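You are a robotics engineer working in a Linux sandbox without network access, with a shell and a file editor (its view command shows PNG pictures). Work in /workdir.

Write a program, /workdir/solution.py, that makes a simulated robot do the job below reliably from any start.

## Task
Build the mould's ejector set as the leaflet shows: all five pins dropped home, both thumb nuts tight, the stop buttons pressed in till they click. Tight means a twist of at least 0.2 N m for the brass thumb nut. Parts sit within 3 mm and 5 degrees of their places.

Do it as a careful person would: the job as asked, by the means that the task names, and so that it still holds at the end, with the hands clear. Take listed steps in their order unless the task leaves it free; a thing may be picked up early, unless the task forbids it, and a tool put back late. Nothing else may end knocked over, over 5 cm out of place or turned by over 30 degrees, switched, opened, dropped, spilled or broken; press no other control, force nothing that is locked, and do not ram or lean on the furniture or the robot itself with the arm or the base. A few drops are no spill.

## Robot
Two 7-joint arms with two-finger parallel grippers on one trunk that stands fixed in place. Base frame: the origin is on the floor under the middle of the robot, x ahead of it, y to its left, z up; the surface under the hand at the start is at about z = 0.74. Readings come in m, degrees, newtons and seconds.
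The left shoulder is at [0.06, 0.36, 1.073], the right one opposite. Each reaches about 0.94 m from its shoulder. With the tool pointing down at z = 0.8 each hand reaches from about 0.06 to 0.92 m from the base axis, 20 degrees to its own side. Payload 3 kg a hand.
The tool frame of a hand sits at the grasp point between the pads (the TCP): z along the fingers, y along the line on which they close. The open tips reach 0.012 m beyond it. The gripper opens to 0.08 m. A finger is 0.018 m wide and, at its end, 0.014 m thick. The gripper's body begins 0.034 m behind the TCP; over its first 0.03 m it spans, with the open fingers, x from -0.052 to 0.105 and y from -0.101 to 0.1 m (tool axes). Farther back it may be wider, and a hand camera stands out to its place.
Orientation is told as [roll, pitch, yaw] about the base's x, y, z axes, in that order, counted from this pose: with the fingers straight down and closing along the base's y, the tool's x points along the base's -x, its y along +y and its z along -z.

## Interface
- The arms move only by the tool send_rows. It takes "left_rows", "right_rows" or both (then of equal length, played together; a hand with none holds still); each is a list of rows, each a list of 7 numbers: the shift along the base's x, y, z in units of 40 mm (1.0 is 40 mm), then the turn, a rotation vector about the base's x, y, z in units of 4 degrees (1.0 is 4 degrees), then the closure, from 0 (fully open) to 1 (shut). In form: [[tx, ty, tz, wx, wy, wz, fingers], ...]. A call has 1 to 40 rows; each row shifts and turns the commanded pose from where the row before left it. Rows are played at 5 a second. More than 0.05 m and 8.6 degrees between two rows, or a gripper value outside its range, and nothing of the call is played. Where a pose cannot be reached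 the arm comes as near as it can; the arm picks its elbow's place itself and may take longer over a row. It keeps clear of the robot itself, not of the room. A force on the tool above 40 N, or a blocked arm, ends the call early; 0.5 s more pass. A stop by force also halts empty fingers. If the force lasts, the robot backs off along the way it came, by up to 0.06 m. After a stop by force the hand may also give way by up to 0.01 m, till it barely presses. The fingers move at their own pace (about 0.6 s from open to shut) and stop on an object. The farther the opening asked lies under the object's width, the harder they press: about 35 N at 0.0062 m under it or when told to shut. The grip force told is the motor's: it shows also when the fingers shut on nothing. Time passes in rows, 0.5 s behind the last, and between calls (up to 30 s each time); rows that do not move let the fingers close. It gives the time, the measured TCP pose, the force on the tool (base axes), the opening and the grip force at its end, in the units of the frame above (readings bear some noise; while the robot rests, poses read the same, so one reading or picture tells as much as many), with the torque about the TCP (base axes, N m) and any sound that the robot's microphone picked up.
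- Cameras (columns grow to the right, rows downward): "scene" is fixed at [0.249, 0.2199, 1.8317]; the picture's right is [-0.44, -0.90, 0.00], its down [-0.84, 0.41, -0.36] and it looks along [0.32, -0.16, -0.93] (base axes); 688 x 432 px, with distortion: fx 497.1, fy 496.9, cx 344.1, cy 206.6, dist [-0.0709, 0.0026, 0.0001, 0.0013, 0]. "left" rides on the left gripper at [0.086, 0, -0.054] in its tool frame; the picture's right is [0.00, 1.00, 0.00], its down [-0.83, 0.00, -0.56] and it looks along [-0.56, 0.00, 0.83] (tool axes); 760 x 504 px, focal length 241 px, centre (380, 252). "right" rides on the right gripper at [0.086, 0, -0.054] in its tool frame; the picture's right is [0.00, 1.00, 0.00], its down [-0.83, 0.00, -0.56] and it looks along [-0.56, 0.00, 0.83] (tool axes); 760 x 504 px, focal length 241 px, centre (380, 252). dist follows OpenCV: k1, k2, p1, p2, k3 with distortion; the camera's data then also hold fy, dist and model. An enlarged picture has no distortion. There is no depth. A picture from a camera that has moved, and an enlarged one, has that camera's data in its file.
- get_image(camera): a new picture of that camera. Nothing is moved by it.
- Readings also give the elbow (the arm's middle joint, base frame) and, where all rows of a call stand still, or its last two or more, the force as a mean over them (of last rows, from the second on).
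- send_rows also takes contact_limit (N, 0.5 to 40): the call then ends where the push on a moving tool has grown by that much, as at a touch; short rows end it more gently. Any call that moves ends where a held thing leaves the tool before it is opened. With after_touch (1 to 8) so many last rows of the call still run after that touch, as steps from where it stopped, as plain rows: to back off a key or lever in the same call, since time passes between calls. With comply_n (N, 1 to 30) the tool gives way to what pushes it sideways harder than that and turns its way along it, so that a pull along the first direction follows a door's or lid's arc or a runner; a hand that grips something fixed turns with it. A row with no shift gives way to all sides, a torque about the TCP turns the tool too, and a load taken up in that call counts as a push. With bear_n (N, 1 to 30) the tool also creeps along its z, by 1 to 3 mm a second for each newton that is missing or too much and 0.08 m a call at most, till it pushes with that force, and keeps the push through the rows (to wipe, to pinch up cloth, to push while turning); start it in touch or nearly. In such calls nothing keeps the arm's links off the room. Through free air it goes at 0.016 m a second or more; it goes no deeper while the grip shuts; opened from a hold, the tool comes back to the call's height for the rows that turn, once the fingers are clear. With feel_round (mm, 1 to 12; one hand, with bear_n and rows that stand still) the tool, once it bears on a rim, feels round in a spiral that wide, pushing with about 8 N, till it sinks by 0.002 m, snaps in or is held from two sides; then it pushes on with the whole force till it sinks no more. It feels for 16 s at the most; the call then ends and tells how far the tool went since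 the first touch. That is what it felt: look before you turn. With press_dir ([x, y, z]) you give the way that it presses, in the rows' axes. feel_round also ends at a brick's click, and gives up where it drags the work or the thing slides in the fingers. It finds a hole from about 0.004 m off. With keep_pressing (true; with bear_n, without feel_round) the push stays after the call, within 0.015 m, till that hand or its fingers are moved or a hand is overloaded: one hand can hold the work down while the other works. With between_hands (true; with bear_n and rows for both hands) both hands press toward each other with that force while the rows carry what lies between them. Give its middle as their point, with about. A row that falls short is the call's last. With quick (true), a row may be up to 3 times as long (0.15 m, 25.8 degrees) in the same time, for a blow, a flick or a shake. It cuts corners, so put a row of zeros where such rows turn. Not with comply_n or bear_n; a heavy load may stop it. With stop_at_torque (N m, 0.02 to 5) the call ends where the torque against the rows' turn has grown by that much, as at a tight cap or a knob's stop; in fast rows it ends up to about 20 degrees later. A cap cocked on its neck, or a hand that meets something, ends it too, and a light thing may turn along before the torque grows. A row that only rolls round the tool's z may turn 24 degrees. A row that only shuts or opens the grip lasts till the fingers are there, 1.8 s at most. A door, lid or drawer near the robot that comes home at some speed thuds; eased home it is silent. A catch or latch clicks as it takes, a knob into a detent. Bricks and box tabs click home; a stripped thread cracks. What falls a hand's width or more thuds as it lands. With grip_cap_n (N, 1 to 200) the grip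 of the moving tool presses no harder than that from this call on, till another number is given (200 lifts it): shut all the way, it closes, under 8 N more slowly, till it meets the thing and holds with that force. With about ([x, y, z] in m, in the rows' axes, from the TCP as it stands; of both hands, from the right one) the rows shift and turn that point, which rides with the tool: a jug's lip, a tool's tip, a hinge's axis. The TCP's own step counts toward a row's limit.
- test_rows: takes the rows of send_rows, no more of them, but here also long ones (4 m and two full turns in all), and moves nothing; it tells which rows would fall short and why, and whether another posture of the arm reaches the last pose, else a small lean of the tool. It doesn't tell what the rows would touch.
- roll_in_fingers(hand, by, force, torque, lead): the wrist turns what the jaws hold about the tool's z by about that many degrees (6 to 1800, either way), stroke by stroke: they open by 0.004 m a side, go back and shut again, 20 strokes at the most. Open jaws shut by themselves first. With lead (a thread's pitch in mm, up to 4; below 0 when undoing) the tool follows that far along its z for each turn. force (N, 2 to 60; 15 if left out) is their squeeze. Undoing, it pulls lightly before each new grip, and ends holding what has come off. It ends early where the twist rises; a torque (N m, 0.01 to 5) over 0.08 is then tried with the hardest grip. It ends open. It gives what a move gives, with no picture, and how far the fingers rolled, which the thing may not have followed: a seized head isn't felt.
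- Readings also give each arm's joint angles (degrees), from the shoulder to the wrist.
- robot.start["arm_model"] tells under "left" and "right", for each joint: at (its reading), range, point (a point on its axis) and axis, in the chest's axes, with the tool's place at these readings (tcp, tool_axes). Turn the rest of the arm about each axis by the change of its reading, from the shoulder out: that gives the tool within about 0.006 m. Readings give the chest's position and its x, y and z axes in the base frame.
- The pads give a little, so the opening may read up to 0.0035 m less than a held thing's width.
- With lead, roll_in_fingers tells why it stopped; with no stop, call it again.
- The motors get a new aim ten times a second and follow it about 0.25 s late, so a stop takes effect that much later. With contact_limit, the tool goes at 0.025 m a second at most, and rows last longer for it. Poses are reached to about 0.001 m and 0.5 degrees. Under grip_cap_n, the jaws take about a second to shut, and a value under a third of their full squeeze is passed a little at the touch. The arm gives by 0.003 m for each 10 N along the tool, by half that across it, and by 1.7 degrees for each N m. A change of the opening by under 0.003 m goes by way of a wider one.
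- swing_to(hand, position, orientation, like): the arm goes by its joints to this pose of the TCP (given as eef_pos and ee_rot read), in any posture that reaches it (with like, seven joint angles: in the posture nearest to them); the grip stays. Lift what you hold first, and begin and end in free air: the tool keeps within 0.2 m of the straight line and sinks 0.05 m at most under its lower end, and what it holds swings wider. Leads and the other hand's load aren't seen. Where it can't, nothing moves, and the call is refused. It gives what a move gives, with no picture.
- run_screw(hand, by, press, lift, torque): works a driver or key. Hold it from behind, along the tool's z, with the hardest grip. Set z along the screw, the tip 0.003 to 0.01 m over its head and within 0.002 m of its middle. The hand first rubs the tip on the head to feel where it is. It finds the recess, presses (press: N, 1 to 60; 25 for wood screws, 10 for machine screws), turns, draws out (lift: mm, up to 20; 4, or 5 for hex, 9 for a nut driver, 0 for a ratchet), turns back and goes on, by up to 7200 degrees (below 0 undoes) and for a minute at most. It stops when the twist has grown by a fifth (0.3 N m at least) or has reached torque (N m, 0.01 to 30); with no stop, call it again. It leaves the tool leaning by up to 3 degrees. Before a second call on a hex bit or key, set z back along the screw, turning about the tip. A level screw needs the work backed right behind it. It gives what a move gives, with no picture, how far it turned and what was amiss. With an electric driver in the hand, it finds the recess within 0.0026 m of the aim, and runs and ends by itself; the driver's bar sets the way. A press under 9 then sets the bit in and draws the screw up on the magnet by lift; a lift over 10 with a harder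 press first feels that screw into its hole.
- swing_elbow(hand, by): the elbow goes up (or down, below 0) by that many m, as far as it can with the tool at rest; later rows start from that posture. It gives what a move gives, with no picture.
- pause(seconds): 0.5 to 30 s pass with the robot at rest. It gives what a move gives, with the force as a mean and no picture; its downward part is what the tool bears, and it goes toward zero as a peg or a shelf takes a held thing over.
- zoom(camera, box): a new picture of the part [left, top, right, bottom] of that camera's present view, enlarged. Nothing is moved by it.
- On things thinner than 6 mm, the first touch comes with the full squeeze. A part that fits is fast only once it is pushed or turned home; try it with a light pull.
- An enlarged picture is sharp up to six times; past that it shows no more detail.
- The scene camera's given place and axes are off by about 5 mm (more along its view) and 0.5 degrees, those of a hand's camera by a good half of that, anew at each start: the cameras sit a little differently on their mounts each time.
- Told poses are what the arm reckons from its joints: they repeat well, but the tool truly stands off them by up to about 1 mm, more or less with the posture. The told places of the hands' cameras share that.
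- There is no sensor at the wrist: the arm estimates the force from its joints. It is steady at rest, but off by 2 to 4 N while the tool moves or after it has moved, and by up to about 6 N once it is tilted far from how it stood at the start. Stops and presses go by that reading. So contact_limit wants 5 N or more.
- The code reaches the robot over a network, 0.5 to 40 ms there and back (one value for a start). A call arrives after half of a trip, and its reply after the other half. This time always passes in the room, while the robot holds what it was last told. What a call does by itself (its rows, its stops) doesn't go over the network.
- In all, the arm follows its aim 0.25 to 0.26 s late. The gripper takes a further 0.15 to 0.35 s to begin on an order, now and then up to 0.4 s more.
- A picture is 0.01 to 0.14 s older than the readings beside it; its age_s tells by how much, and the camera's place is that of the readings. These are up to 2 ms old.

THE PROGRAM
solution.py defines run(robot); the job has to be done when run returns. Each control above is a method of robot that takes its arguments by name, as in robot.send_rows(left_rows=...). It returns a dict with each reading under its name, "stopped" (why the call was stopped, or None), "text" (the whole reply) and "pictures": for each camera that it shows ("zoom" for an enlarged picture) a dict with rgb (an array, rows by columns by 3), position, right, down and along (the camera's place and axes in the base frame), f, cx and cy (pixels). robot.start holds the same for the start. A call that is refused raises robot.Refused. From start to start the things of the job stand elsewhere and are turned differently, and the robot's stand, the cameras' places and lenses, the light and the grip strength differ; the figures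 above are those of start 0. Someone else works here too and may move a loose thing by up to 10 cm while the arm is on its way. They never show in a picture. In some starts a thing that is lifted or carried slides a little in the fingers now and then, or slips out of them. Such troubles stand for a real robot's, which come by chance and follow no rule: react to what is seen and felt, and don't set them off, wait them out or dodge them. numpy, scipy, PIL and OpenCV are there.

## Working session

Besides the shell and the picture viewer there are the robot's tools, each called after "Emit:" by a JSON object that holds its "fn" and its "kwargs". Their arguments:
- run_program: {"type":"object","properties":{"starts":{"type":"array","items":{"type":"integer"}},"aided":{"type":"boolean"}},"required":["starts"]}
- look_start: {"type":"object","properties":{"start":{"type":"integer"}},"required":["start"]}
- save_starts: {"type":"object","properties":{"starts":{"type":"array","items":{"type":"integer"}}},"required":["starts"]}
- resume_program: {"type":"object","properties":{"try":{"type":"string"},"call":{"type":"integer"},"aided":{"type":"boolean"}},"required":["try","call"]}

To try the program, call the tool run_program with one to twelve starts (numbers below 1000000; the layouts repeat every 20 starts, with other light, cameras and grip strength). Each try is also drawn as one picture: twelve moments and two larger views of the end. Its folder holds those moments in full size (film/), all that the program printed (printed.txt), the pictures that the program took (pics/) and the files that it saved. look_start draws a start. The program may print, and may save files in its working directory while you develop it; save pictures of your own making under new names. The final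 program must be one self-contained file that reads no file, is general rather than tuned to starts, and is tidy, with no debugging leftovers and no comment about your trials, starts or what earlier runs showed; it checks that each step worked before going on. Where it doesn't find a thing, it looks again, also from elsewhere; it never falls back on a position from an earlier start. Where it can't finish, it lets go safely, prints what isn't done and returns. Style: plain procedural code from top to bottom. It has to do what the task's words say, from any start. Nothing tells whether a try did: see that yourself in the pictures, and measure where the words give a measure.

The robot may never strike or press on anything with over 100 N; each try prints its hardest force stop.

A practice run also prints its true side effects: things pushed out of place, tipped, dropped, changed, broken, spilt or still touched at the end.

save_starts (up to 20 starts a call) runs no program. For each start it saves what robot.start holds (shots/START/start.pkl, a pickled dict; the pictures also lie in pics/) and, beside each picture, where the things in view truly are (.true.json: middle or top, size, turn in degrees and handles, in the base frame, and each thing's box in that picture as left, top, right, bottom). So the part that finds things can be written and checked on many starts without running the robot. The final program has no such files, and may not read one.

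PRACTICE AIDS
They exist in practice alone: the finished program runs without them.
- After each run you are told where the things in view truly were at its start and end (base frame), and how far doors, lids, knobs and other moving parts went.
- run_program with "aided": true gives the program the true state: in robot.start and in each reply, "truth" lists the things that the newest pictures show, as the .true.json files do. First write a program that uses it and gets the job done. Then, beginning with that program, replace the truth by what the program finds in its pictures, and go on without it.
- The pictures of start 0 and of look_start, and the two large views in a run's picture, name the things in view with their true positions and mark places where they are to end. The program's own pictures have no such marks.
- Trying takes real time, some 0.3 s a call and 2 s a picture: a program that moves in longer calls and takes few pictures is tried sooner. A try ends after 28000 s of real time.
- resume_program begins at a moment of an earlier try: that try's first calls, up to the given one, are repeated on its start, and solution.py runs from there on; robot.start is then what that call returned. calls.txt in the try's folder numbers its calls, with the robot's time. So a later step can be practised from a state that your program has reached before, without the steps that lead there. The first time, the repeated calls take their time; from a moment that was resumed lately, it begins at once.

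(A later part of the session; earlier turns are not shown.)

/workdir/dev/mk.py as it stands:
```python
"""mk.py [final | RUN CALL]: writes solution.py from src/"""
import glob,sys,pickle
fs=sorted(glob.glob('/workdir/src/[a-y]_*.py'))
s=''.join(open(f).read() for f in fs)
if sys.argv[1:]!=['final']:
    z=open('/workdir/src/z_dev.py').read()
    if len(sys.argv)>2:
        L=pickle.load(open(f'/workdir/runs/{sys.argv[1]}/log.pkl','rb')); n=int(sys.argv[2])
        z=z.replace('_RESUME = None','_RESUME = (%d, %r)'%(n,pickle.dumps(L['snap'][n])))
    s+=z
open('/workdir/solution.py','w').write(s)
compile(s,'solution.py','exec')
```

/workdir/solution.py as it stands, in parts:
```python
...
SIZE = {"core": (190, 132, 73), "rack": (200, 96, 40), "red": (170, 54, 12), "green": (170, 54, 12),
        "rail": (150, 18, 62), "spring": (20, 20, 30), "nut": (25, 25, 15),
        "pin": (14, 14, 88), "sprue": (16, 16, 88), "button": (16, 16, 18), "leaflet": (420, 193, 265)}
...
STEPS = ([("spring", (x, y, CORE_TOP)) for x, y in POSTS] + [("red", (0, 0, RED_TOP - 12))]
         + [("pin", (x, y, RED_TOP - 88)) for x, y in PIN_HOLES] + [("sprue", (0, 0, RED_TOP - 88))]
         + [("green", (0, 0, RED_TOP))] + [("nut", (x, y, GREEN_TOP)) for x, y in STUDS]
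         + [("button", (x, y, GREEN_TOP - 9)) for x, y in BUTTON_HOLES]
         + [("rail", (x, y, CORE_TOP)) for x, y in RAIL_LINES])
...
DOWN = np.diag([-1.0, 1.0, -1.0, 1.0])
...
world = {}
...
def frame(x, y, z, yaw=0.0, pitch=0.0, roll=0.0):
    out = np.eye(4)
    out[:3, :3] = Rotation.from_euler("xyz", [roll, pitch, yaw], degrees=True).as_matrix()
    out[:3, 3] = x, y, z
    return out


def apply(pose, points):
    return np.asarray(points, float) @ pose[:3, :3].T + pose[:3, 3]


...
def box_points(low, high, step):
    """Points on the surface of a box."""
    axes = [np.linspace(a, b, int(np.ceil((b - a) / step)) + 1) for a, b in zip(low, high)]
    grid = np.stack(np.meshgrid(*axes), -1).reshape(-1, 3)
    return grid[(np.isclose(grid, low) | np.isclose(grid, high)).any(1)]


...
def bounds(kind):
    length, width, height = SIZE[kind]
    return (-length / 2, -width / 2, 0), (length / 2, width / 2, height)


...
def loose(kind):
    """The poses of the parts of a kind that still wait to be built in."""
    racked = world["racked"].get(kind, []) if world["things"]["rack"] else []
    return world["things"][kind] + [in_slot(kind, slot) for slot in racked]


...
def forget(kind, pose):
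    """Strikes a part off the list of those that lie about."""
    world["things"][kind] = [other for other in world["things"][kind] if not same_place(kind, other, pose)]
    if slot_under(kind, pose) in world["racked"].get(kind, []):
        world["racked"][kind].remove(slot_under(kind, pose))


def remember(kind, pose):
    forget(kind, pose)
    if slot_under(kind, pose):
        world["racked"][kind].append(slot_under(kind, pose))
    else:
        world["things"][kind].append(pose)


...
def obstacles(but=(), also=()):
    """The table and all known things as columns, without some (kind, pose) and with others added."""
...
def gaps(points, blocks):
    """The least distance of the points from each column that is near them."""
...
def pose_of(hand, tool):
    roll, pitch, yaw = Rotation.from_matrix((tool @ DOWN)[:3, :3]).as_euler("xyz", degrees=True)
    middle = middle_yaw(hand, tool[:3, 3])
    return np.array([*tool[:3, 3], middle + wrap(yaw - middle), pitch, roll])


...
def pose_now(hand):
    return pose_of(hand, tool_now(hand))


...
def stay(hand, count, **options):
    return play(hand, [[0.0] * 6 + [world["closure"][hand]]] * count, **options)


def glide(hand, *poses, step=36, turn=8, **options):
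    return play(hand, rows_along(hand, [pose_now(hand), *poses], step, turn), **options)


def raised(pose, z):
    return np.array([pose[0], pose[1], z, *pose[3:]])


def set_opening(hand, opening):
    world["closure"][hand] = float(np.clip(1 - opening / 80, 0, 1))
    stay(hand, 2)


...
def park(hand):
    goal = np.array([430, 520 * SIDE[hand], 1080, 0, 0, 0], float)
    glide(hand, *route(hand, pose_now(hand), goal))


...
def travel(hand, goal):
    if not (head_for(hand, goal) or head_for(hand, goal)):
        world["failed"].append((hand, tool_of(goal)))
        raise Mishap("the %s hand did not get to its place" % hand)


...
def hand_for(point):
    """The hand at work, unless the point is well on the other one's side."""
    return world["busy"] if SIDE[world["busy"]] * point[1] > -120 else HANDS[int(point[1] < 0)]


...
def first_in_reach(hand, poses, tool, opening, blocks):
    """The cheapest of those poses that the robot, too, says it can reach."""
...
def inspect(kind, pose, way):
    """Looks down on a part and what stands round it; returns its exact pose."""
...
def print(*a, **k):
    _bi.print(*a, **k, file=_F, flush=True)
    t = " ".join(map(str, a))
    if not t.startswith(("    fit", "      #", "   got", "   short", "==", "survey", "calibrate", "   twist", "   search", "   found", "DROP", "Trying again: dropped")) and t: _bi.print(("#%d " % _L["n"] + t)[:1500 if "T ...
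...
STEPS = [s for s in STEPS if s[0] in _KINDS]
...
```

Emit:
{"fn": "run_program", "kwargs": {"starts": [0,1,2,3,4,5,6,7,8,9], "aided": true}}

```text
start 0: the program ran to its end; ended at 817 s after 564 calls; force stops 0; side effects: none; picture: runs/035_start0/film.png
truly, at the start (base frame, m): mould core plate middle [0.511, 0.082, 0.803], turned 122.0 degrees; ejector pin middle [0.566, -0.092, 0.79], turned -81.0 degrees; ejector pin middle [0.573, -0.142, 0.79], turned -81.0 degrees; ejector pin middle [0.581, -0.191, 0.79], turned -81.0 degrees; ejector pin middle [0.588, -0.241, 0.79], turned -81.0 degrees; bronze sprue pin middle [0.518, -0.115, 0.79], turned -81.0 degrees; die spring middle [0.683, -0.048, 0.755], turned 60.0 degrees; spacer rail middle [0.503, 0.483, 0.771], turned -62.0 degrees; die spring middle [0.703, -0.101, 0.755], turned -18.0 degrees; spacer rail middle [0.715, 0.192, 0.771], turned -27.0 degrees; red retainer plate middle [0.498, 0.258, 0.757], turned -8.0 degrees; green back plate middle [0.682, 0.388, 0.746], turned 94.0 degrees; brass thumb nut middle [0.724, 0.082, 0.747], turned -55.0 degrees; black stop button middle [0.528, -0.179, 0.78], turned -81.0 degrees; brass thumb nut middle [0.666, -0.326, 0.747], turned -84.0 degrees; black stop button middle [0.536, -0.233, 0.78], turned -81.0 degrees
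truly, at the end (base frame, m): mould core plate middle [0.511, 0.082, 0.803], turned 122.0 degrees; ejector pin middle [0.518, 0.039, 0.811], turned -12.0 degrees; ejector pin middle [0.546, 0.057, 0.811], turned -49.0 degrees; ejector pin middle [0.504, 0.125, 0.811], turned -71.0 degrees; ejector pin middle [0.475, 0.107, 0.811], turned -133.0 degrees; bronze sprue pin middle [0.511, 0.082, 0.811], turned 8.0 degrees; die spring middle [0.474, 0.142, 0.828], turned 61.0 degrees; spacer rail middle [0.558, 0.111, 0.844], turned -58.0 degrees; die spring middle [0.549, 0.022, 0.828], turned -16.0 degrees; spacer rail middle [0.464, 0.053, 0.844], turned -58.0 degrees; red retainer plate middle [0.511, 0.082, 0.86], turned -58.0 degrees; green back plate middle [0.511, 0.082, 0.861], turned 122.0 degrees; brass thumb nut middle [0.525, 0.059, 0.874], turned -103.0 degrees; black stop button middle [0.536, 0.011, 0.867], turned -30.0 degrees; brass thumb nut middle [0.497, 0.105, 0.874], turned 171.0 degrees; black stop button middle [0.486, 0.152, 0.867], turned -10.0 degrees
#451 Trying again: the button is not where it was
#510 CHECK FAILED button
#564 calls 564 cpu 62 built 15

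start 1: the program ran to its end; ended at 827 s after 580 calls; force stops 0; side effects: none; picture: runs/035_start1/film.png
truly, at the start (base frame, m): mould core plate middle [0.461, 0.079, 0.803], turned -51.0 degrees; ejector pin middle [0.647, -0.101, 0.79], turned -92.0 degrees; ejector pin middle [0.645, -0.151, 0.79], turned -92.0 degrees; ejector pin middle [0.644, -0.201, 0.79], turned -92.0 degrees; ejector pin middle [0.643, -0.251, 0.79], turned -92.0 degrees; bronze sprue pin middle [0.597, -0.115, 0.79], turned -92.0 degrees; die spring middle [0.664, 0.014, 0.755], turned -91.0 degrees; spacer rail middle [0.704, 0.476, 0.771], turned -140.0 degrees; die spring middle [0.612, 0.119, 0.755], turned 115.0 degrees; spacer rail middle [0.499, 0.392, 0.771], turned 17.0 degrees; red retainer plate middle [0.679, 0.264, 0.757], turned -96.0 degrees; green back plate middle [0.381, 0.321, 0.746], turned -91.0 degrees; brass thumb nut middle [0.504, -0.251, 0.747], turned 149.0 degrees; black stop button middle [0.595, -0.18, 0.78], turned -92.0 degrees; brass thumb nut middle [0.383, -0.097, 0.747], turned -160.0 degrees; black stop button middle [0.593, -0.235, 0.78], turned -92.0 degrees
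truly, at the end (base frame, m): mould core plate middle [0.46, 0.081, 0.803], turned -52.0 degrees; ejector pin middle [0.498, 0.06, 0.811], turned -129.0 degrees; ejector pin middle [0.422, 0.102, 0.811], turned -157.0 degrees; ejector pin middle [0.471, 0.039, 0.811], turned -67.0 degrees; ejector pin middle [0.449, 0.123, 0.811], turned -97.0 degrees; bronze sprue pin middle [0.46, 0.081, 0.811], turned 15.0 degrees; die spring middle [0.503, 0.026, 0.828], turned -93.0 degrees; spacer rail middle [0.503, 0.114, 0.844], turned -52.0 degrees; die spring middle [0.417, 0.136, 0.828], turned 113.0 degrees; spacer rail middle [0.417, 0.047, 0.844], turned -52.0 degrees; red retainer plate middle [0.46, 0.081, 0.86], turned -52.0 degrees; green back plate middle [0.46, 0.081, 0.861], turned -52.0 degrees; brass thumb nut middle [0.523, -0.014, 0.747], turned 103.0 degrees; black stop button middle [0.428, 0.148, 0.867], turned 169.0 degrees; brass thumb nut middle [0.477, 0.06, 0.874], turned 164.0 degrees; black stop button middle [0.492, 0.013, 0.867], turned 123.0 degrees
#355 TROUBLE there is no room to take the nut
#462 CHECK FAILED button
#515 CHECK FAILED button
#567 CHECK FAILED rail
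#577 Trying again: the rail is not in its place
#579 TROUBLE there is no room to take the rail
#580 calls 580 cpu 95 built 13

start 2: the program ran to its end; ended at 1536 s after 868 calls; force stops 0; side effects: none; picture: runs/035_start2/film.png
truly, at the start (base frame, m): mould core plate middle [0.626, 0.026, 0.803], turned 4.0 degrees; ejector pin middle [0.698, -0.183, 0.79], turned -85.0 degrees; ejector pin middle [0.702, -0.233, 0.79], turned -85.0 degrees; ejector pin middle [0.706, -0.283, 0.79], turned -85.0 degrees; ejector pin middle [0.71, -0.333, 0.79], turned -85.0 degrees; bronze sprue pin middle [0.649, -0.202, 0.79], turned -85.0 degrees; die spring middle [0.527, -0.46, 0.755], turned 27.0 degrees; spacer rail middle [0.608, 0.485, 0.771], turned 42.0 degrees; die spring middle [0.516, -0.256, 0.755], turned -138.0 degrees; spacer rail middle [0.626, 0.267, 0.771], turned 128.0 degrees; red retainer plate middle [0.561, 0.157, 0.757], turned -2.0 degrees; green back plate middle [0.398, 0.211, 0.746], turned -114.0 degrees; brass thumb nut middle [0.534, -0.108, 0.747], turned -173.0 degrees; black stop button middle [0.654, -0.267, 0.78], turned -85.0 degrees; brass thumb nut middle [0.434, -0.13, 0.747], turned 1.0 degrees; black stop button middle [0.659, -0.322, 0.78], turned -85.0 degrees
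truly, at the end (base frame, m): mould core plate middle [0.626, 0.026, 0.803], turned 4.0 degrees; ejector pin middle [0.587, 0.007, 0.811], turned -69.0 degrees; ejector pin middle [0.665, 0.046, 0.811], turned 16.0 degrees; ejector pin middle [0.667, 0.013, 0.811], turned -11.0 degrees; bronze sprue pin middle [0.625, 0.027, 0.811], turned -136.0 degrees; die spring middle [0.556, 0.022, 0.828], turned 31.0 degrees; spacer rail middle [0.622, 0.081, 0.844], turned 4.0 degrees; die spring middle [0.696, 0.031, 0.828], turned -130.0 degrees; spacer rail middle [0.629, -0.028, 0.844], turned -176.0 degrees; red retainer plate middle [0.626, 0.026, 0.86], turned 4.0 degrees; green back plate middle [0.626, 0.027, 0.861], turned -176.0 degrees; brass thumb nut middle [0.653, 0.028, 0.874], turned 147.0 degrees; black stop button middle [0.7, 0.015, 0.867], turned 111.0 degrees; brass thumb nut middle [0.597, -0.007, 0.82], turned -92.0 degrees; black stop button middle [0.653, 0.018, 0.749], turned 30.0 degrees
#55 Trying again: the spring is not where it was
#356 Trying again: the nut is not where it was
#370 Trying again: the nut is not where it was
#383 Trying again: the nut is not where it was
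#396 Trying again: the nut is not where it was
#410 Trying again: the nut is not where it was
#424 Trying again: the nut is not where it was
#438 Trying again: the nut is not where it was
#452 Trying again: the nut is not where it was
#469 Trying again: the nut is not where it was
#483 Trying again: the nut is not where it was
#497 Trying again: the nut is not where it was
#512 Trying again: the nut is not where it was
#512 TROUBLE the nut could not be put in
#605 Trying again: the right hand cannot reach there
#638 CHECK FAILED button
#651 Trying again: the button is not where it was
#732 Trying again: the button is not where it was
#821 TROUBLE no button is to be seen
#868 calls 868 cpu 447 built 13

start 3: the program ran to its end; ended at 743 s after 499 calls; force stops 0; side effects: none; picture: runs/035_start3/film.png
truly, at the start (base frame, m): mould core plate middle [0.61, -0.075, 0.803], turned -103.0 degrees; ejector pin middle [0.75, -0.273, 0.79], turned -96.0 degrees; ejector pin middle [0.745, -0.323, 0.79], turned -96.0 degrees; ejector pin middle [0.739, -0.373, 0.79], turned -96.0 degrees; ejector pin middle [0.734, -0.422, 0.79], turned -96.0 degrees; bronze sprue pin middle [0.699, -0.283, 0.79], turned -96.0 degrees; die spring middle [0.505, -0.336, 0.755], turned 126.0 degrees; spacer rail middle [0.483, 0.068, 0.771], turned -6.0 degrees; die spring middle [0.468, -0.066, 0.755], turned -167.0 degrees; spacer rail middle [0.84, 0.395, 0.771], turned 69.0 degrees; red retainer plate middle [0.668, 0.148, 0.757], turned 136.0 degrees; green back plate middle [0.564, 0.453, 0.746], turned 131.0 degrees; brass thumb nut middle [0.453, -0.181, 0.747], turned -118.0 degrees; black stop button middle [0.692, -0.348, 0.78], turned -96.0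 degrees; brass thumb nut middle [0.515, -0.25, 0.747], turned 16.0 degrees; black stop button middle [0.686, -0.402, 0.78], turned -96.0 degrees
truly, at the end (base frame, m): mould core plate middle [0.61, -0.075, 0.803], turned -103.0 degrees; ejector pin middle [0.602, -0.033, 0.811], turned -10.0 degrees; ejector pin middle [0.635, -0.04, 0.811], turned 154.0 degrees; ejector pin middle [0.584, -0.111, 0.811], turned -107.0 degrees; bronze sprue pin middle [0.609, -0.075, 0.811], turned 27.0 degrees; spacer rail middle [0.556, -0.063, 0.844], turned 77.0 degrees; die spring middle [0.594, -0.144, 0.828], turned -170.0 degrees; spacer rail middle [0.663, -0.087, 0.844], turned -103.0 degrees; red retainer plate middle [0.609, -0.075, 0.86], turned 77.0 degrees; green back plate middle [0.609, -0.076, 0.861], turned 77.0 degrees; brass thumb nut middle [0.528, -0.127, 0.747], turned -116.0 degrees; black stop button middle [0.577, -0.143, 0.867], turned -144.0 degrees; brass thumb nut middle [0.616, -0.049, 0.874], turned -9.0 degrees; black stop button middle [0.642, -0.008, 0.867], turned -60.0 degrees
#334 Trying again: the fingers did not get hold of the nut
#337 Trying again: the nut is not where it was
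#343 TROUBLE there is no room to take the nut
#445 CHECK FAILED button
#499 calls 499 cpu 96 built 14

start 4: the program ran to its end; ended at 359 s after 270 calls; force stops 0; side effects: none; picture: runs/035_start4/film.png
truly, at the start (base frame, m): mould core plate middle [0.507, 0.014, 0.803], turned 98.0 degrees; ejector pin middle [0.616, -0.163, 0.79], turned -87.0 degrees; ejector pin middle [0.618, -0.213, 0.79], turned -87.0 degrees; ejector pin middle [0.621, -0.263, 0.79], turned -87.0 degrees; ejector pin middle [0.624, -0.313, 0.79], turned -87.0 degrees; bronze sprue pin middle [0.567, -0.18, 0.79], turned -87.0 degrees; die spring middle [0.612, 0.003, 0.755], turned 99.0 degrees; spacer rail middle [0.412, 0.485, 0.771], turned -60.0 degrees; die spring middle [0.495, -0.155, 0.755], turned -146.0 degrees; spacer rail middle [0.696, 0.374, 0.771], turned -23.0 degrees; red retainer plate middle [0.354, 0.071, 0.757], turned -111.0 degrees; green back plate middle [0.601, 0.251, 0.746], turned -170.0 degrees; brass thumb nut middle [0.462, -0.216, 0.747], turned -44.0 degrees; black stop button middle [0.57, -0.245, 0.78], turned -87.0 degrees; brass thumb nut middle [0.373, -0.212, 0.747], turned 62.0 degrees; black stop button middle [0.573, -0.3, 0.78], turned -87.0 degrees
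truly, at the end (base frame, m): mould core plate middle [0.507, 0.014, 0.803], turned 98.0 degrees; ejector pin middle [0.519, 0.056, 0.811], turned -22.0 degrees; ejector pin middle [0.485, 0.051, 0.811], turned -68.0 degrees; ejector pin middle [0.496, -0.028, 0.811], turned -92.0 degrees; ejector pin middle [0.53, -0.024, 0.811], turned -140.0 degrees; bronze sprue pin middle [0.508, 0.015, 0.811], turned 27.0 degrees; die spring middle [0.497, 0.084, 0.828], turned 96.0 degrees; spacer rail middle [0.453, 0.006, 0.844], turned -82.0 degrees; die spring middle [0.516, -0.056, 0.828], turned -153.0 degrees; spacer rail middle [0.561, 0.021, 0.844], turned -82.0 degrees; red retainer plate middle [0.508, 0.014, 0.86], turned -82.0 degrees; green back plate middle [0.566, 0.183, 0.746], turned 155.0 degrees; brass thumb nut middle [0.462, -0.216, 0.747], turned -44.0 degrees; black stop button middle [0.57, -0.245, 0.78], turned -87.0 degrees; brass thumb nut middle [0.373, -0.212, 0.747], turned 62.0 degrees; black stop button middle [0.573, -0.3, 0.78], turned -87.0 degrees
#217 Trying again: the green slipped out of the fingers
#221 TROUBLE there is no room to take the green
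#270 calls 270 cpu 27 built 10

start 5: the program ran to its end; ended at 884 s after 596 calls; force stops 1, the hardest at 40 N; side effects: none; picture: runs/035_start5/film.png
truly, at the start (base frame, m): mould core plate middle [0.506, 0.092, 0.803], turned 147.0 degrees; ejector pin middle [0.638, -0.214, 0.79], turned -109.0 degrees; ejector pin middle [0.621, -0.261, 0.79], turned -109.0 degrees; ejector pin middle [0.605, -0.308, 0.79], turned -109.0 degrees; ejector pin middle [0.588, -0.356, 0.79], turned -109.0 degrees; bronze sprue pin middle [0.586, -0.212, 0.79], turned -109.0 degrees; die spring middle [0.404, -0.286, 0.755], turned 76.0 degrees; spacer rail middle [0.528, 0.479, 0.771], turned -176.0 degrees; die spring middle [0.657, -0.11, 0.755], turned -137.0 degrees; spacer rail middle [0.751, 0.426, 0.771], turned -115.0 degrees; red retainer plate middle [0.518, 0.251, 0.757], turned 0.0 degrees; green back plate middle [0.518, 0.343, 0.746], turned -166.0 degrees; brass thumb nut middle [0.409, -0.198, 0.747], turned 122.0 degrees; black stop button middle [0.564, -0.273, 0.78], turned -109.0 degrees; brass thumb nut middle [0.716, 0.02, 0.747], turned -60.0 degrees; black stop button middle [0.546, -0.325, 0.78], turned -109.0 degrees
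truly, at the end (base frame, m): mould core plate middle [0.506, 0.092, 0.803], turned 147.0 degrees; ejector pin middle [0.549, 0.084, 0.811], turned -101.0 degrees; ejector pin middle [0.464, 0.1, 0.811], turned 176.0 degrees; bronze sprue pin middle [0.506, 0.092, 0.811], turned -174.0 degrees; die spring middle [0.565, 0.054, 0.828], turned 63.0 degrees; spacer rail middle [0.476, 0.046, 0.844], turned 147.0 degrees; die spring middle [0.447, 0.131, 0.828], turned -141.0 degrees; spacer rail middle [0.536, 0.138, 0.844], turned -33.0 degrees; red retainer plate middle [0.506, 0.092, 0.86], turned -33.0 degrees; green back plate middle [0.506, 0.092, 0.861], turned 147.0 degrees; brass thumb nut middle [0.484, 0.107, 0.874], turned 52.0 degrees; black stop button middle [0.558, 0.038, 0.867], turned 142.0 degrees; brass thumb nut middle [0.529, 0.077, 0.874], turned -87.0 degrees; black stop button middle [0.454, 0.146, 0.867], turned 89.0 degrees; pin block middle [0.592, -0.277, 0.76], turned -110.0 degrees
#472 CHECK FAILED button
#542 CHECK FAILED button
#596 calls 596 cpu 69 built 15

start 6: the program ran to its end; ended at 775 s after 572 calls; force stops 0; side effects: none; picture: runs/035_start6/film.png
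truly, at the start (base frame, m): mould core plate middle [0.491, -0.022, 0.803], turned -11.0 degrees; ejector pin middle [0.539, -0.151, 0.79], turned -80.0 degrees; ejector pin middle [0.547, -0.2, 0.79], turned -80.0 degrees; ejector pin middle [0.556, -0.249, 0.79], turned -80.0 degrees; ejector pin middle [0.564, -0.298, 0.79], turned -80.0 degrees; bronze sprue pin middle [0.492, -0.174, 0.79], turned -80.0 degrees; die spring middle [0.394, -0.243, 0.755], turned -140.0 degrees; spacer rail middle [0.46, 0.485, 0.771], turned 174.0 degrees; die spring middle [0.54, 0.099, 0.755], turned -42.0 degrees; spacer rail middle [0.729, 0.43, 0.771], turned 118.0 degrees; red retainer plate middle [0.543, 0.162, 0.757], turned 1.0 degrees; green back plate middle [0.578, 0.378, 0.746], turned 155.0 degrees; brass thumb nut middle [0.632, -0.093, 0.747], turned 79.0 degrees; black stop button middle [0.503, -0.238, 0.78], turned -80.0 degrees; brass thumb nut middle [0.488, -0.37, 0.747], turned -165.0 degrees; black stop button middle [0.512, -0.292, 0.78], turned -80.0 degrees
truly, at the end (base frame, m): mould core plate middle [0.491, -0.022, 0.803], turned -11.0 degrees; ejector pin middle [0.527, -0.046, 0.811], turned -30.0 degrees; ejector pin middle [0.534, -0.013, 0.811], turned -7.0 degrees; ejector pin middle [0.449, -0.031, 0.811], turned -141.0 degrees; bronze sprue pin middle [0.491, -0.022, 0.811], turned -136.0 degrees; die spring middle [0.56, -0.035, 0.828], turned -140.0 degrees; spacer rail middle [0.481, -0.076, 0.844], turned 170.0 degrees; die spring middle [0.423, -0.009, 0.828], turned -34.0 degrees; spacer rail middle [0.501, 0.032, 0.844], turned 170.0 degrees; red retainer plate middle [0.491, -0.022, 0.86], turned -11.0 degrees; green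 back plate middle [0.491, -0.022, 0.861], turned 169.0 degrees; brass thumb nut middle [0.465, -0.017, 0.88], turned 87.0 degrees; black stop button middle [0.56, -0.052, 0.867], turned 41.0 degrees; brass thumb nut middle [0.518, -0.027, 0.874], turned 172.0 degrees; black stop button middle [0.423, 0.008, 0.867], turned 76.0 degrees; pin block middle [0.528, -0.228, 0.76], turned -80.0 degrees
#357 Trying again: the nut is not where it was
#366 Trying again: the nut is not where it was
#375 Trying again: the nut is not where it was
#384 Trying again: the nut is not where it was
#393 Trying again: the nut is not where it was
#402 Trying again: the nut is not where it was
#411 Trying again: the nut is not where it was
#420 Trying again: the nut is not where it was
#429 Trying again: the nut is not where it was
#438 Trying again: the nut is not where it was
#438 TROUBLE the nut could not be put in
#524 CHECK FAILED button
#572 calls 572 cpu 121 built 14

start 7: the program ran to its end; ended at 717 s after 501 calls; force stops 0; side effects: none; picture: runs/035_start7/film.png
truly, at the start (base frame, m): mould core plate middle [0.492, -0.086, 0.803], turned -81.0 degrees; ejector pin middle [0.537, -0.24, 0.79], turned -85.0 degrees; ejector pin middle [0.541, -0.289, 0.79], turned -85.0 degrees; ejector pin middle [0.546, -0.339, 0.79], turned -85.0 degrees; ejector pin middle [0.55, -0.389, 0.79], turned -85.0 degrees; bronze sprue pin middle [0.488, -0.259, 0.79], turned -85.0 degrees; die spring middle [0.65, -0.346, 0.755], turned -154.0 degrees; spacer rail middle [0.465, 0.126, 0.771], turned 147.0 degrees; die spring middle [0.541, -0.508, 0.755], turned -121.0 degrees; spacer rail middle [0.357, 0.27, 0.771], turned -156.0 degrees; red retainer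 plate middle [0.338, -0.144, 0.757], turned 76.0 degrees; green back plate middle [0.307, 0.088, 0.746], turned -122.0 degrees; brass thumb nut middle [0.307, -0.316, 0.747], turned 148.0 degrees; black stop button middle [0.494, -0.324, 0.78], turned -85.0 degrees; brass thumb nut middle [0.651, -0.302, 0.747], turned 101.0 degrees; black stop button middle [0.499, -0.378, 0.78], turned -85.0 degrees
truly, at the end (base frame, m): mould core plate middle [0.492, -0.086, 0.803], turned -81.0 degrees; ejector pin middle [0.469, -0.049, 0.811], turned -5.0 degrees; ejector pin middle [0.481, -0.129, 0.811], turned -20.0 degrees; die spring middle [0.481, -0.017, 0.828], turned -154.0 degrees; spacer rail middle [0.546, -0.079, 0.844], turned 99.0 degrees; die spring middle [0.503, -0.156, 0.828], turned -111.0 degrees; spacer rail middle [0.437, -0.095, 0.844], turned -81.0 degrees; red retainer plate middle [0.492, -0.087, 0.86], turned 99.0 degrees; green back plate middle [0.492, -0.086, 0.861], turned -81.0 degrees; brass thumb nut middle [0.496, -0.113, 0.874], turned 115.0 degrees; black stop button middle [0.497, -0.011, 0.867], turned -42.0 degrees; brass thumb nut middle [0.564, -0.197, 0.747], turned 102.0 degrees; black stop button middle [0.487, -0.161, 0.867], turned 77.0 degrees; pin block middle [0.519, -0.316, 0.76], turned -85.0 degrees
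#334 TROUBLE there is no room to take the nut
#393 CHECK FAILED button
#449 CHECK FAILED button
#501 calls 501 cpu 80 built 14

start 8: the program ran to its end; ended at 914 s after 539 calls; force stops 0; side effects: mould nut1 on the floor; picture: runs/035_start8/film.png
truly, at the start (base frame, m): mould core plate middle [0.63, 0.035, 0.803], turned -100.0 degrees; ejector pin middle [0.615, -0.163, 0.79], turned -83.0 degrees; ejector pin middle [0.621, -0.212, 0.79], turned -83.0 degrees; ejector pin middle [0.627, -0.262, 0.79], turned -83.0 degrees; ejector pin middle [0.634, -0.311, 0.79], turned -83.0 degrees; bronze sprue pin middle [0.567, -0.184, 0.79], turned -83.0 degrees; die spring middle [0.465, -0.328, 0.755], turned 69.0 degrees; spacer rail middle [0.649, 0.299, 0.771], turned -62.0 degrees; die spring middle [0.471, -0.124, 0.755], turned 157.0 degrees; spacer rail middle [0.515, 0.469, 0.771], turned 179.0 degrees; red retainer plate middle [0.449, 0.198, 0.757], turned 52.0 degrees; green back plate middle [0.489, 0.358, 0.746], turned 162.0 degrees; brass thumb nut middle [0.39, 0.006, 0.747], turned -116.0 degrees; black stop button middle [0.575, -0.248, 0.78], turned -83.0 degrees; brass thumb nut middle [0.696, -0.212, 0.747], turned -160.0 degrees; black stop button middle [0.582, -0.303, 0.78], turned -83.0 degrees
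truly, at the end (base frame, m): mould core plate middle [0.63, 0.035, 0.803], turned -100.0 degrees; ejector pin middle [0.621, 0.078, 0.811], turned 36.0 degrees; ejector pin middle [0.639, -0.007, 0.811], turned -58.0 degrees; ejector pin middle [0.606, -0.002, 0.811], turned -26.0 degrees; bronze sprue pin middle [0.63, 0.035, 0.811], turned -140.0 degrees; spacer rail middle [0.576, 0.045, 0.844], turned -101.0 degrees; die spring middle [0.617, -0.033, 0.828], turned 156.0 degrees; spacer rail middle [0.684, 0.025, 0.844], turned 80.0 degrees; red retainer plate middle [0.63, 0.035, 0.86], turned 79.0 degrees; green back plate middle [0.63, 0.035, 0.861], turned 79.0 degrees; brass thumb nut middle [0.625, 0.008, 0.874], turned -143.0 degrees; black stop button middle [0.6, -0.033, 0.867], turned 51.0 degrees; brass thumb nut middle [0.753, -0.739, 0.013], turned 8.0 degrees; black stop button middle [0.598, -0.095, 0.749], turned 41.0 degrees
#433 TROUBLE no nut is to be seen
#481 CHECK FAILED button
#490 TROUBLE there is no room to take the button
#539 calls 539 cpu 128 built 13

start 9: the program ran to its end; ended at 896 s after 588 calls; force stops 0; side effects: none; picture: runs/035_start9/film.png
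truly, at the start (base frame, m): mould core plate middle [0.299, -0.041, 0.803], turned -95.0 degrees; ejector pin middle [0.563, -0.198, 0.79], turned -101.0 degrees; ejector pin middle [0.554, -0.247, 0.79], turned -101.0 degrees; ejector pin middle [0.544, -0.296, 0.79], turned -101.0 degrees; ejector pin middle [0.534, -0.345, 0.79], turned -101.0 degrees; bronze sprue pin middle [0.512, -0.203, 0.79], turned -101.0 degrees; die spring middle [0.547, -0.445, 0.755], turned -134.0 degrees; spacer rail middle [0.531, 0.338, 0.771], turned 51.0 degrees; die spring middle [0.458, -0.055, 0.755], turned 125.0 degrees; spacer rail middle [0.491, 0.503, 0.771], turned 167.0 degrees; red retainer plate middle [0.488, 0.156, 0.757], turned -140.0 degrees; green back plate middle [0.337, 0.272, 0.746], turned 73.0 degrees; brass thumb nut middle [0.544, 0.025, 0.747], turned 4.0 degrees; black stop button middle [0.499, -0.267, 0.78], turned -101.0 degrees; brass thumb nut middle [0.385, -0.211, 0.747], turned 15.0 degrees; black stop button middle [0.488, -0.321, 0.78], turned -101.0 degrees
truly, at the end (base frame, m): mould core plate middle [0.299, -0.041, 0.803], turned -95.0 degrees; ejector pin middle [0.313, -0.082, 0.811], turned 11.0 degrees; ejector pin middle [0.286, 0.0, 0.811], turned 11.0 degrees; bronze sprue pin middle [0.299, -0.041, 0.811], turned -156.0 degrees; die spring middle [0.293, -0.11, 0.828], turned -119.0 degrees; spacer rail middle [0.244, -0.036, 0.844], turned 86.0 degrees; die spring middle [0.304, 0.028, 0.828], turned 140.0 degrees; spacer rail middle [0.353, -0.046, 0.844], turned 85.0 degrees; red retainer plate middle [0.299, -0.041, 0.86], turned -95.0 degrees; green back plate middle [0.299, -0.041, 0.861], turned 85.0 degrees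; brass thumb nut middle [0.307, -0.064, 0.82], turned 135.0 degrees; black stop button middle [0.322, 0.03, 0.867], turned 170.0 degrees; brass thumb nut middle [0.297, -0.068, 0.874], turned -26.0 degrees; black stop button middle [0.277, -0.112, 0.867], turned -65.0 degrees; pin block middle [0.525, -0.267, 0.76], turned -101.0 degrees
#355 Trying again: the nut slipped out of the fingers
#412 TROUBLE no nut is to be seen
#533 CHECK FAILED button
#588 calls 588 cpu 125 built 14
```

```bash
cd /workdir; cat dev/f.sh; . dev/f.sh; f 035_start4 205 225; echo; f 035_start1 550 580; echo; cat dev/slips.py
```

```text
f() { awk -v a=$2 -v b=$3 '{ if (match($0,/#[0-9]+/)) n=substr($0,RSTART+1,RLENGTH-1)+0; if (n>=a && n<=b) print }' /workdir/runs/$1/detail.txt | sed -E 's/stops so far: [0-9]+, the hardest at [0-9]+ N( \| )?//; s/np.float64//g; s/array//g; s/; the commanded pose.*//; s/the force on the tool //' | grep -v -E "fit #[0-9]+ (rack|identify|green|examine)|send_rows *$" | cut -c1-200; }
   got #215 left [601.9 251.3 778.8   9.6   0.1   0.2] w 53.8
      #217 send_rows heard: thud | stopped in row 12 (left hand): the held thing left the tool
Trying again: the green slipped out of the fingers
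   search #217 green [558. 178. 843.]
   found #219 [('upright', ([565., 182., 746.]))]
TROUBLE there is no room to take the green
== rail (0, 55, 813.0)  #221 t=300
    fit #223 rail [-6.46  1.96  0.  ] [ 0.    0.   -0.31] share 0.98 [412.1 484.6 740. ] 0.2s
   got plan #223 rail left rest upright [412. 485. 771.] cost 8 

   got #552 left [498.5 392.1 825.6  17.3   0.1   0.3] w 18.0
    fit #555 core [-1.54  1.89 -0.4 ] [ 0.    0.   -1.02] share 0.42 [459.8  80.8 739.6] 0.2s
    fit #557 rail held [-0.01 -0.2  -0.13] [ 0.05 -0.07  0.12] share 0.93 [415.8  45.7 839.1] 0.2s
   short 0.3 True [-0.2, 1.2, -4.4]
    fit #567 rail [-1.9   2.19  0.  ] [ 0.    0.   -1.07] share 0.94 [416.6  46.6 813. ] 0.1s
   twist check rail [-1.9   2.19  0.  ] 0.94 True
CHECK FAILED rail
    fit #575 rail [-1.7   2.05  0.  ] [ 0.    0.   -1.09] share 0.96 [416.8  46.4 813. ] 0.1s
   twist check rail [-1.7   2.05  0.  ] 0.96 True
   search #575 rail [418.  44. 844.]
    fit #577 rail [-0. -0.  0.] [ 0.  0. -0.] share 0.00 [575.2  18.5 740. ] 0.1s
    fit #577 rail [-0.34  1.14  0.  ] [ 0.    0.   -0.42] share 0.83 [385.6 -16.6 749. ] 0.1s
    fit #577 rail [-0.56  0.36  0.  ] [ 0.    0.   -0.25] share 0.76 [368.6   5.4 749. ] 0.1s
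    fit #577 rail [ 0.4  -0.92  0.  ] [0.   0.   0.19] share 0.72 [331.2  53.3 749. ] 0.1s
    fit #577 rail [-0.46  0.64  0.  ] [ 0.   0.  -0.1] share 0.71 [375.9  -3.9 749. ] 0.1s
    fit #577 rail [ 0.02 -0.46  0.  ] [ 0.    0.   -0.63] share 0.63 [416.7  46.8 813. ] 0.1s
    fit #577 rail [0.07 0.38 0.  ] [ 0.    0.   -0.45] share 0.40 [493.5  96.8 813. ] 0.1s
    fit #577 rail [ 1.72 -0.92  0.  ] [ 0.   0.  -0.6] share 0.27 [436.4  55.9 813. ] 0.1s
    fit #577 rail [ 0.67 -0.29  0.  ] [ 0.    0.   -0.04] share 0.37 [483.3 109.4 813. ] 0.1s
    fit #577 rail [ 0.22 -1.02  0.  ] [ 0.    0.   -0.04] share 0.17 [449.9  64.8 867. ] 0.1s
   found #577 [('lying', ([410.,   2., 749.]))]
Trying again: the rail is not in its place
    fit #579 rail [-5.2 10.3  0. ] [0.   0.   0.13] share 0.80 [380.4  -6.3 749. ] 0.1s
TROUBLE there is no room to take the rail
calls 580 cpu 95 built 13

import pickle,glob,numpy as np,re
np.set_printoptions(precision=0,suppress=True,linewidth=200)
for f in sorted(glob.glob('/workdir/runs/0[2-9]*/log.pkl')):
    run=f.split('/')[-2]; L=pickle.load(open(f,'rb')); calls=[e for e in L['log'] if e[0]=='call' and 'left_eef_pos' in e[4]]
    try: det=open(f.replace('log.pkl','detail.txt')).read()
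    except: det=open(f.replace('log.pkl','printed.txt')).read()
    for i,e in enumerate(calls):
        t=e[4]['text']
        if 'left the tool' in t:
            r=e[4]; p=calls[i-1][4]
            h='left' if abs(r['left_width']-p['left_width'])>abs(r['right_width']-p['right_width']) else 'right'
            j=i-1
            while j>0 and abs(calls[j-1][4][h+'_width']-p[h+'_width'])<0.003: j-=1
            g=calls[j][4]
            kinds=[(int(m.group(2)),m.group(1)) for m in re.finditer(r'== (\w+) .*?#(\d+)',det) if int(m.group(2))<=e[1]]
            print(run,e[1],kinds[-1][1] if kinds else '',h,'w %.0f'%(1000*p[h+'_width']),'moved',1000*(np.array(r[h+'_eef_pos'])-g[h+'_eef_pos']),'calls',i-j,'dt %.1f'%(r['clock']-g['clock']),'thud' in t)
```

```bash
cd /workdir; cat dev/truth.py; python3 dev/truth.py 035_start1 core 0 580 | awk '{k=$0; sub(/^[^ ]+ /,"",k); if (k!=p) print; p=k}' | cut -c1-160 | head -20; python3 dev/slips.py | cut -c1-120
```

```text
"""truth.py RUN name n0 n1: how the things of that name truly lay, whenever that changed"""
import pickle,sys,numpy as np
L=pickle.load(open(f'/workdir/runs/{sys.argv[1]}/log.pkl','rb')); seen=set()
for e in L['log']:
    if e[0]=='call' and int(sys.argv[3])<=e[1]<=int(sys.argv[4]):
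        for t in e[4].get('truth',[]):
            k=(t['name'],tuple(np.round(np.array(t['centre'])*300)),round(t['tilt']/2))
            if sys.argv[2] in t['name'] and k not in seen: seen.add(k); print(e[1],t['centre'],'yaw',t['yaw'],'tilt',t['tilt'])
1 [0.461, 0.079, 0.803] yaw -51.0 tilt 0
021_start12 380 nut right w 24 moved [-0. -0. 62.] calls 3 dt 5.0 False
024_start26 75 red left w 60 moved [ -51. -191.  173.] calls 2 dt 4.5 True
024_start32 78 red left w 60 moved [  0.  -1. 173.] calls 2 dt 3.2 False
024_start36 37 spring right w 18 moved [-58. 200. 139.] calls 2 dt 4.5 False
025_start22 201 spring right w 18 moved [ 79. 233. 137.] calls 2 dt 4.7 True
025_start39 615 rail left w 18 moved [ -74. -384.   99.] calls 2 dt 5.1 True
026_start33 84 red left w 60 moved [ 20. -23. 136.] calls 2 dt 3.2 False
029_start13 120 rail left w 18 moved [   7. -209.  174.] calls 2 dt 4.6 True
030_start42 367 button right w 15 moved [ 35. 215. 102.] calls 2 dt 6.0 True
030_start45 434 rail left w 18 moved [ -98. -157.  160.] calls 2 dt 4.2 True
030_start57 235 nut right w 24 moved [ -6. 119. 102.] calls 2 dt 3.5 False
033_start10 110 red left w 59 moved [ -87. -135.  157.] calls 16 dt 34.2 False
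033_start2 283 nut right w 24 moved [27. 63. 95.] calls 2 dt 3.3 False
033_start3 42 spring right w 19 moved [ 40. 112. 144.] calls 2 dt 3.9 True
035_start4 217 green left w 54 moved [ -88. -147.  153.] calls 2 dt 4.3 True
035_start9 355 nut right w 23 moved [ 0. -0. 26.] calls 1 dt 1.5 False
```

```bash
cd /workdir; cat > dev/x_drag.py <<'EOF'

def _truth(name):
    r = world["robot"].get_image(camera="scene")
    return [(np.array(t["centre"]) * 1000, t["yaw"], t["tilt"]) for t in r.get("truth", []) if name in t["name"]]
def build(kind, place):
    if (kind, place) != STEPS[0]: return
    for kind, name, off, force in (("green", "green", (0, 0), 10), ("green", "green", (50, 0), 20), ("red", "red", (55, 0), 15), ("nut", "nut", (0, 0), 8)):
        pose = loose(kind)[0]; pose = inspect(kind, pose, None); hand = world["busy"]
        top = apply(pose, (*off, SIZE[kind][2] + 12))
        blocks = obstacles([(kind, pose)])
        best = None
        for a in range(0, 360, 30):
            d = apply(frame(0, 0, 0, a), (50, 0, 0))
            g = gaps(apply(frame(*d) @ pose, box_points(*bounds(kind), 9)), blocks[1:]).min()
            if best is None or g > best[0]: best = (g, d)
        d = best[1]
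        p = pose_of(hand, first_in_reach(hand, [frame(*top, y) for y in range(0, 360, 10)], DOWN, 0, blocks) @ DOWN)
        set_opening(hand, 0)
        travel(hand, raised(p, top[2] + 30)); before = _truth(name)
        glide(hand, raised(p, top[2] - 5), step=5, contact_limit=8)
        stay(hand, 4, bear_n=force)
        ok = glide(hand, pose_now(hand) + [*d, 0, 0, 0], step=5, bear_n=force)
        print("drag", kind, force, d.round(), ok, world["reading"][hand + "_contact_force"], (pose_now(hand) - p).round(1))
        glide(hand, raised(pose_now(hand), top[2] + 100)); set_opening(hand, 60); park(hand)
        print("   ->", before, _truth(name))
        forget(kind, pose); remember(kind, frame(*d) @ pose); world["lost_at"] = top
    core = world["things"]["core"][0]
    for kind, name, z, off in (("core", "core", 70, 66), ("rack", "block", 35, 48)):
        pose = loose(kind)[0]; hand = hand_for(pose[:3, 3])
        for side in (1, -1):
            try:
                t = apply(pose, (0, side * (off + 22), z))
                p = pose_of(hand, first_in_reach(hand, [frame(*t, y) for y in range(0, 360, 10)], DOWN, 0, obstacles()) @ DOWN)
            except Mishap: continue
            world["closure"][hand] = 1.0
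            travel(hand, raised(p, 950)); glide(hand, p); before = _truth(name)
            d = pose[:3, 1] * -side
            for k in range(6):
                ok = glide(hand, pose_now(hand) + [*(5 * d), 0, 0, 0], step=2.5)
                print("push", kind, ok, world["reading"][hand + "_contact_force"], (pose_now(hand) - p).round(1))
                if not ok: break
            glide(hand, pose_now(hand) + [*(-10 * d), 0, 0, 0], raised(p, 950)); park(hand)
            print("   ->", before, _truth(name)); break
EOF
python3 dev/mk.py; cat dev/x_drag.py >> solution.py
```

```text
(no output)
```

Emit:
{"fn": "run_program", "kwargs": {"starts": [0,28], "aided": true}}

```text
start 0: the program ran to its end; ended at 77 s after 44 calls; force stops 1, the hardest at 40 N; side effects: none; picture: runs/036_start0/film.png
truly, at the start (base frame, m): mould core plate middle [0.511, 0.082, 0.803], turned 122.0 degrees; ejector pin middle [0.566, -0.092, 0.79], turned -81.0 degrees; ejector pin middle [0.573, -0.142, 0.79], turned -81.0 degrees; ejector pin middle [0.581, -0.191, 0.79], turned -81.0 degrees; ejector pin middle [0.588, -0.241, 0.79], turned -81.0 degrees; bronze sprue pin middle [0.518, -0.115, 0.79], turned -81.0 degrees; die spring middle [0.683, -0.048, 0.755], turned 60.0 degrees; spacer rail middle [0.503, 0.483, 0.771], turned -62.0 degrees; die spring middle [0.703, -0.101, 0.755], turned -18.0 degrees; spacer rail middle [0.715, 0.192, 0.771], turned -27.0 degrees; red retainer plate middle [0.498, 0.258, 0.757], turned -8.0 degrees; green back plate middle [0.682, 0.388, 0.746], turned 94.0 degrees; brass thumb nut middle [0.724, 0.082, 0.747], turned -55.0 degrees; black stop button middle [0.528, -0.179, 0.78], turned -81.0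 degrees; brass thumb nut middle [0.666, -0.326, 0.747], turned -84.0 degrees; black stop button middle [0.536, -0.233, 0.78], turned -81.0 degrees
truly, at the end (base frame, m): mould core plate middle [0.511, 0.082, 0.803], turned 122.0 degrees; ejector pin middle [0.566, -0.092, 0.79], turned -81.0 degrees; ejector pin middle [0.573, -0.142, 0.79], turned -81.0 degrees; ejector pin middle [0.581, -0.191, 0.79], turned -81.0 degrees; ejector pin middle [0.588, -0.241, 0.79], turned -81.0 degrees; bronze sprue pin middle [0.518, -0.115, 0.79], turned -81.0 degrees; die spring middle [0.683, -0.048, 0.755], turned 60.0 degrees; spacer rail middle [0.503, 0.483, 0.771], turned -62.0 degrees; die spring middle [0.703, -0.101, 0.755], turned -18.0 degrees; spacer rail middle [0.715, 0.192, 0.771], turned -27.0 degrees; red retainer plate middle [0.498, 0.258, 0.757], turned -8.0 degrees; green back plate middle [0.688, 0.388, 0.746], turned 93.0 degrees; brass thumb nut middle [0.724, 0.082, 0.747], turned -55.0 degrees; black stop button middle [0.528, -0.179, 0.78], turned -81.0 degrees; brass thumb nut middle [0.666, -0.326, 0.747], turned -84.0 degrees; black stop button middle [0.536, -0.233, 0.78], turned -81.0 degrees
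#38 drag green 10 [50.  0.  0.] False [-1.7, 0.0, 2.9] [15.7  0.4  0.5  0.1  0.   0.1]
#42    -> [(array([682., 388., 746.]), 94.0, 0)] [(array([688., 388., 746.]), 93.0, 0)]
#44 Traceback (most recent call last):
  File "solution.py", line 1808, in run
    _run(_Robot(robot))
    ~~~~^^^^^^^^^^^^^^^
  File "solution.py", line 1718, in run
    build(kind, place)
    ~~~~~^^^^^^^^^^^^^
  File "solution.py", line 1822, in build
    pose = loose(kind)[0]; pose = inspect(kind, pose, None); hand = world["busy"]
                                  ~~~~~~~^^^^^^^^^^^^^^^^^^
  File "solution.py", line 1375, in inspect
    return confirm(view, kind, pose, 8 if not slot else 4 if kind in PINS else 2)
  File "solution.py", line 1122, in confirm
    raise Mishap("the %s is not where it was" % kind)
<run_path>.Mishap: the green is not where it was

#44 calls 44 cpu 8 built 0

start 28: the program ran to its end; ended at 77 s after 44 calls; force stops 1, the hardest at 40 N; side effects: none; picture: runs/036_start28/film.png
truly, at the start (base frame, m): mould core plate middle [0.63, 0.035, 0.803], turned -100.0 degrees; ejector pin middle [0.615, -0.163, 0.79], turned -83.0 degrees; ejector pin middle [0.621, -0.212, 0.79], turned -83.0 degrees; ejector pin middle [0.627, -0.262, 0.79], turned -83.0 degrees; ejector pin middle [0.634, -0.311, 0.79], turned -83.0 degrees; bronze sprue pin middle [0.567, -0.184, 0.79], turned -83.0 degrees; die spring middle [0.465, -0.328, 0.755], turned 69.0 degrees; spacer rail middle [0.649, 0.299, 0.771], turned -62.0 degrees; die spring middle [0.471, -0.124, 0.755], turned 157.0 degrees; spacer rail middle [0.515, 0.469, 0.771], turned 179.0 degrees; red retainer plate middle [0.449, 0.198, 0.757], turned 52.0 degrees; green back plate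 middle [0.489, 0.358, 0.746], turned 162.0 degrees; brass thumb nut middle [0.39, 0.006, 0.747], turned -116.0 degrees; black stop button middle [0.575, -0.248, 0.78], turned -83.0 degrees; brass thumb nut middle [0.696, -0.212, 0.747], turned -160.0 degrees; black stop button middle [0.582, -0.303, 0.78], turned -83.0 degrees
truly, at the end (base frame, m): mould core plate middle [0.63, 0.035, 0.803], turned -100.0 degrees; ejector pin middle [0.615, -0.163, 0.79], turned -83.0 degrees; ejector pin middle [0.621, -0.212, 0.79], turned -83.0 degrees; ejector pin middle [0.627, -0.262, 0.79], turned -83.0 degrees; ejector pin middle [0.634, -0.311, 0.79], turned -83.0 degrees; bronze sprue pin middle [0.567, -0.184, 0.79], turned -83.0 degrees; die spring middle [0.465, -0.328, 0.755], turned 69.0 degrees; spacer rail middle [0.649, 0.299, 0.771], turned -62.0 degrees; die spring middle [0.471, -0.124, 0.755], turned 157.0 degrees; spacer rail middle [0.515, 0.469, 0.771], turned 179.0 degrees; red retainer plate middle [0.449, 0.198, 0.757], turned 52.0 degrees; green back plate middle [0.481, 0.364, 0.746], turned 162.0 degrees; brass thumb nut middle [0.39, 0.006, 0.747], turned -116.0 degrees; black stop button middle [0.575, -0.248, 0.78], turned -83.0 degrees; brass thumb nut middle [0.696, -0.212, 0.747], turned -160.0 degrees; black stop button middle [0.582, -0.303, 0.78], turned -83.0 degrees
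#38 drag green 10 [-43.  25.   0.] False [0.2, -0.8, 1.7] [-15.9   9.9   0.4  -0.2  -0.2  -0.2]
#42    -> [(array([489., 358., 746.]), 162.0, 0)] [(array([481., 364., 746.]), 162.0, 0)]
#44 Traceback (most recent call last):
  File "solution.py", line 1808, in run
    _run(_Robot(robot))
    ~~~~^^^^^^^^^^^^^^^
  File "solution.py", line 1718, in run
    build(kind, place)
    ~~~~~^^^^^^^^^^^^^
  File "solution.py", line 1822, in build
    pose = loose(kind)[0]; pose = inspect(kind, pose, None); hand = world["busy"]
                                  ~~~~~~~^^^^^^^^^^^^^^^^^^
  File "solution.py", line 1375, in inspect
    return confirm(view, kind, pose, 8 if not slot else 4 if kind in PINS else 2)
  File "solution.py", line 1122, in confirm
    raise Mishap("the %s is not where it was" % kind)
<run_path>.Mishap: the green is not where it was

#44 calls 44 cpu 8 built 0
```

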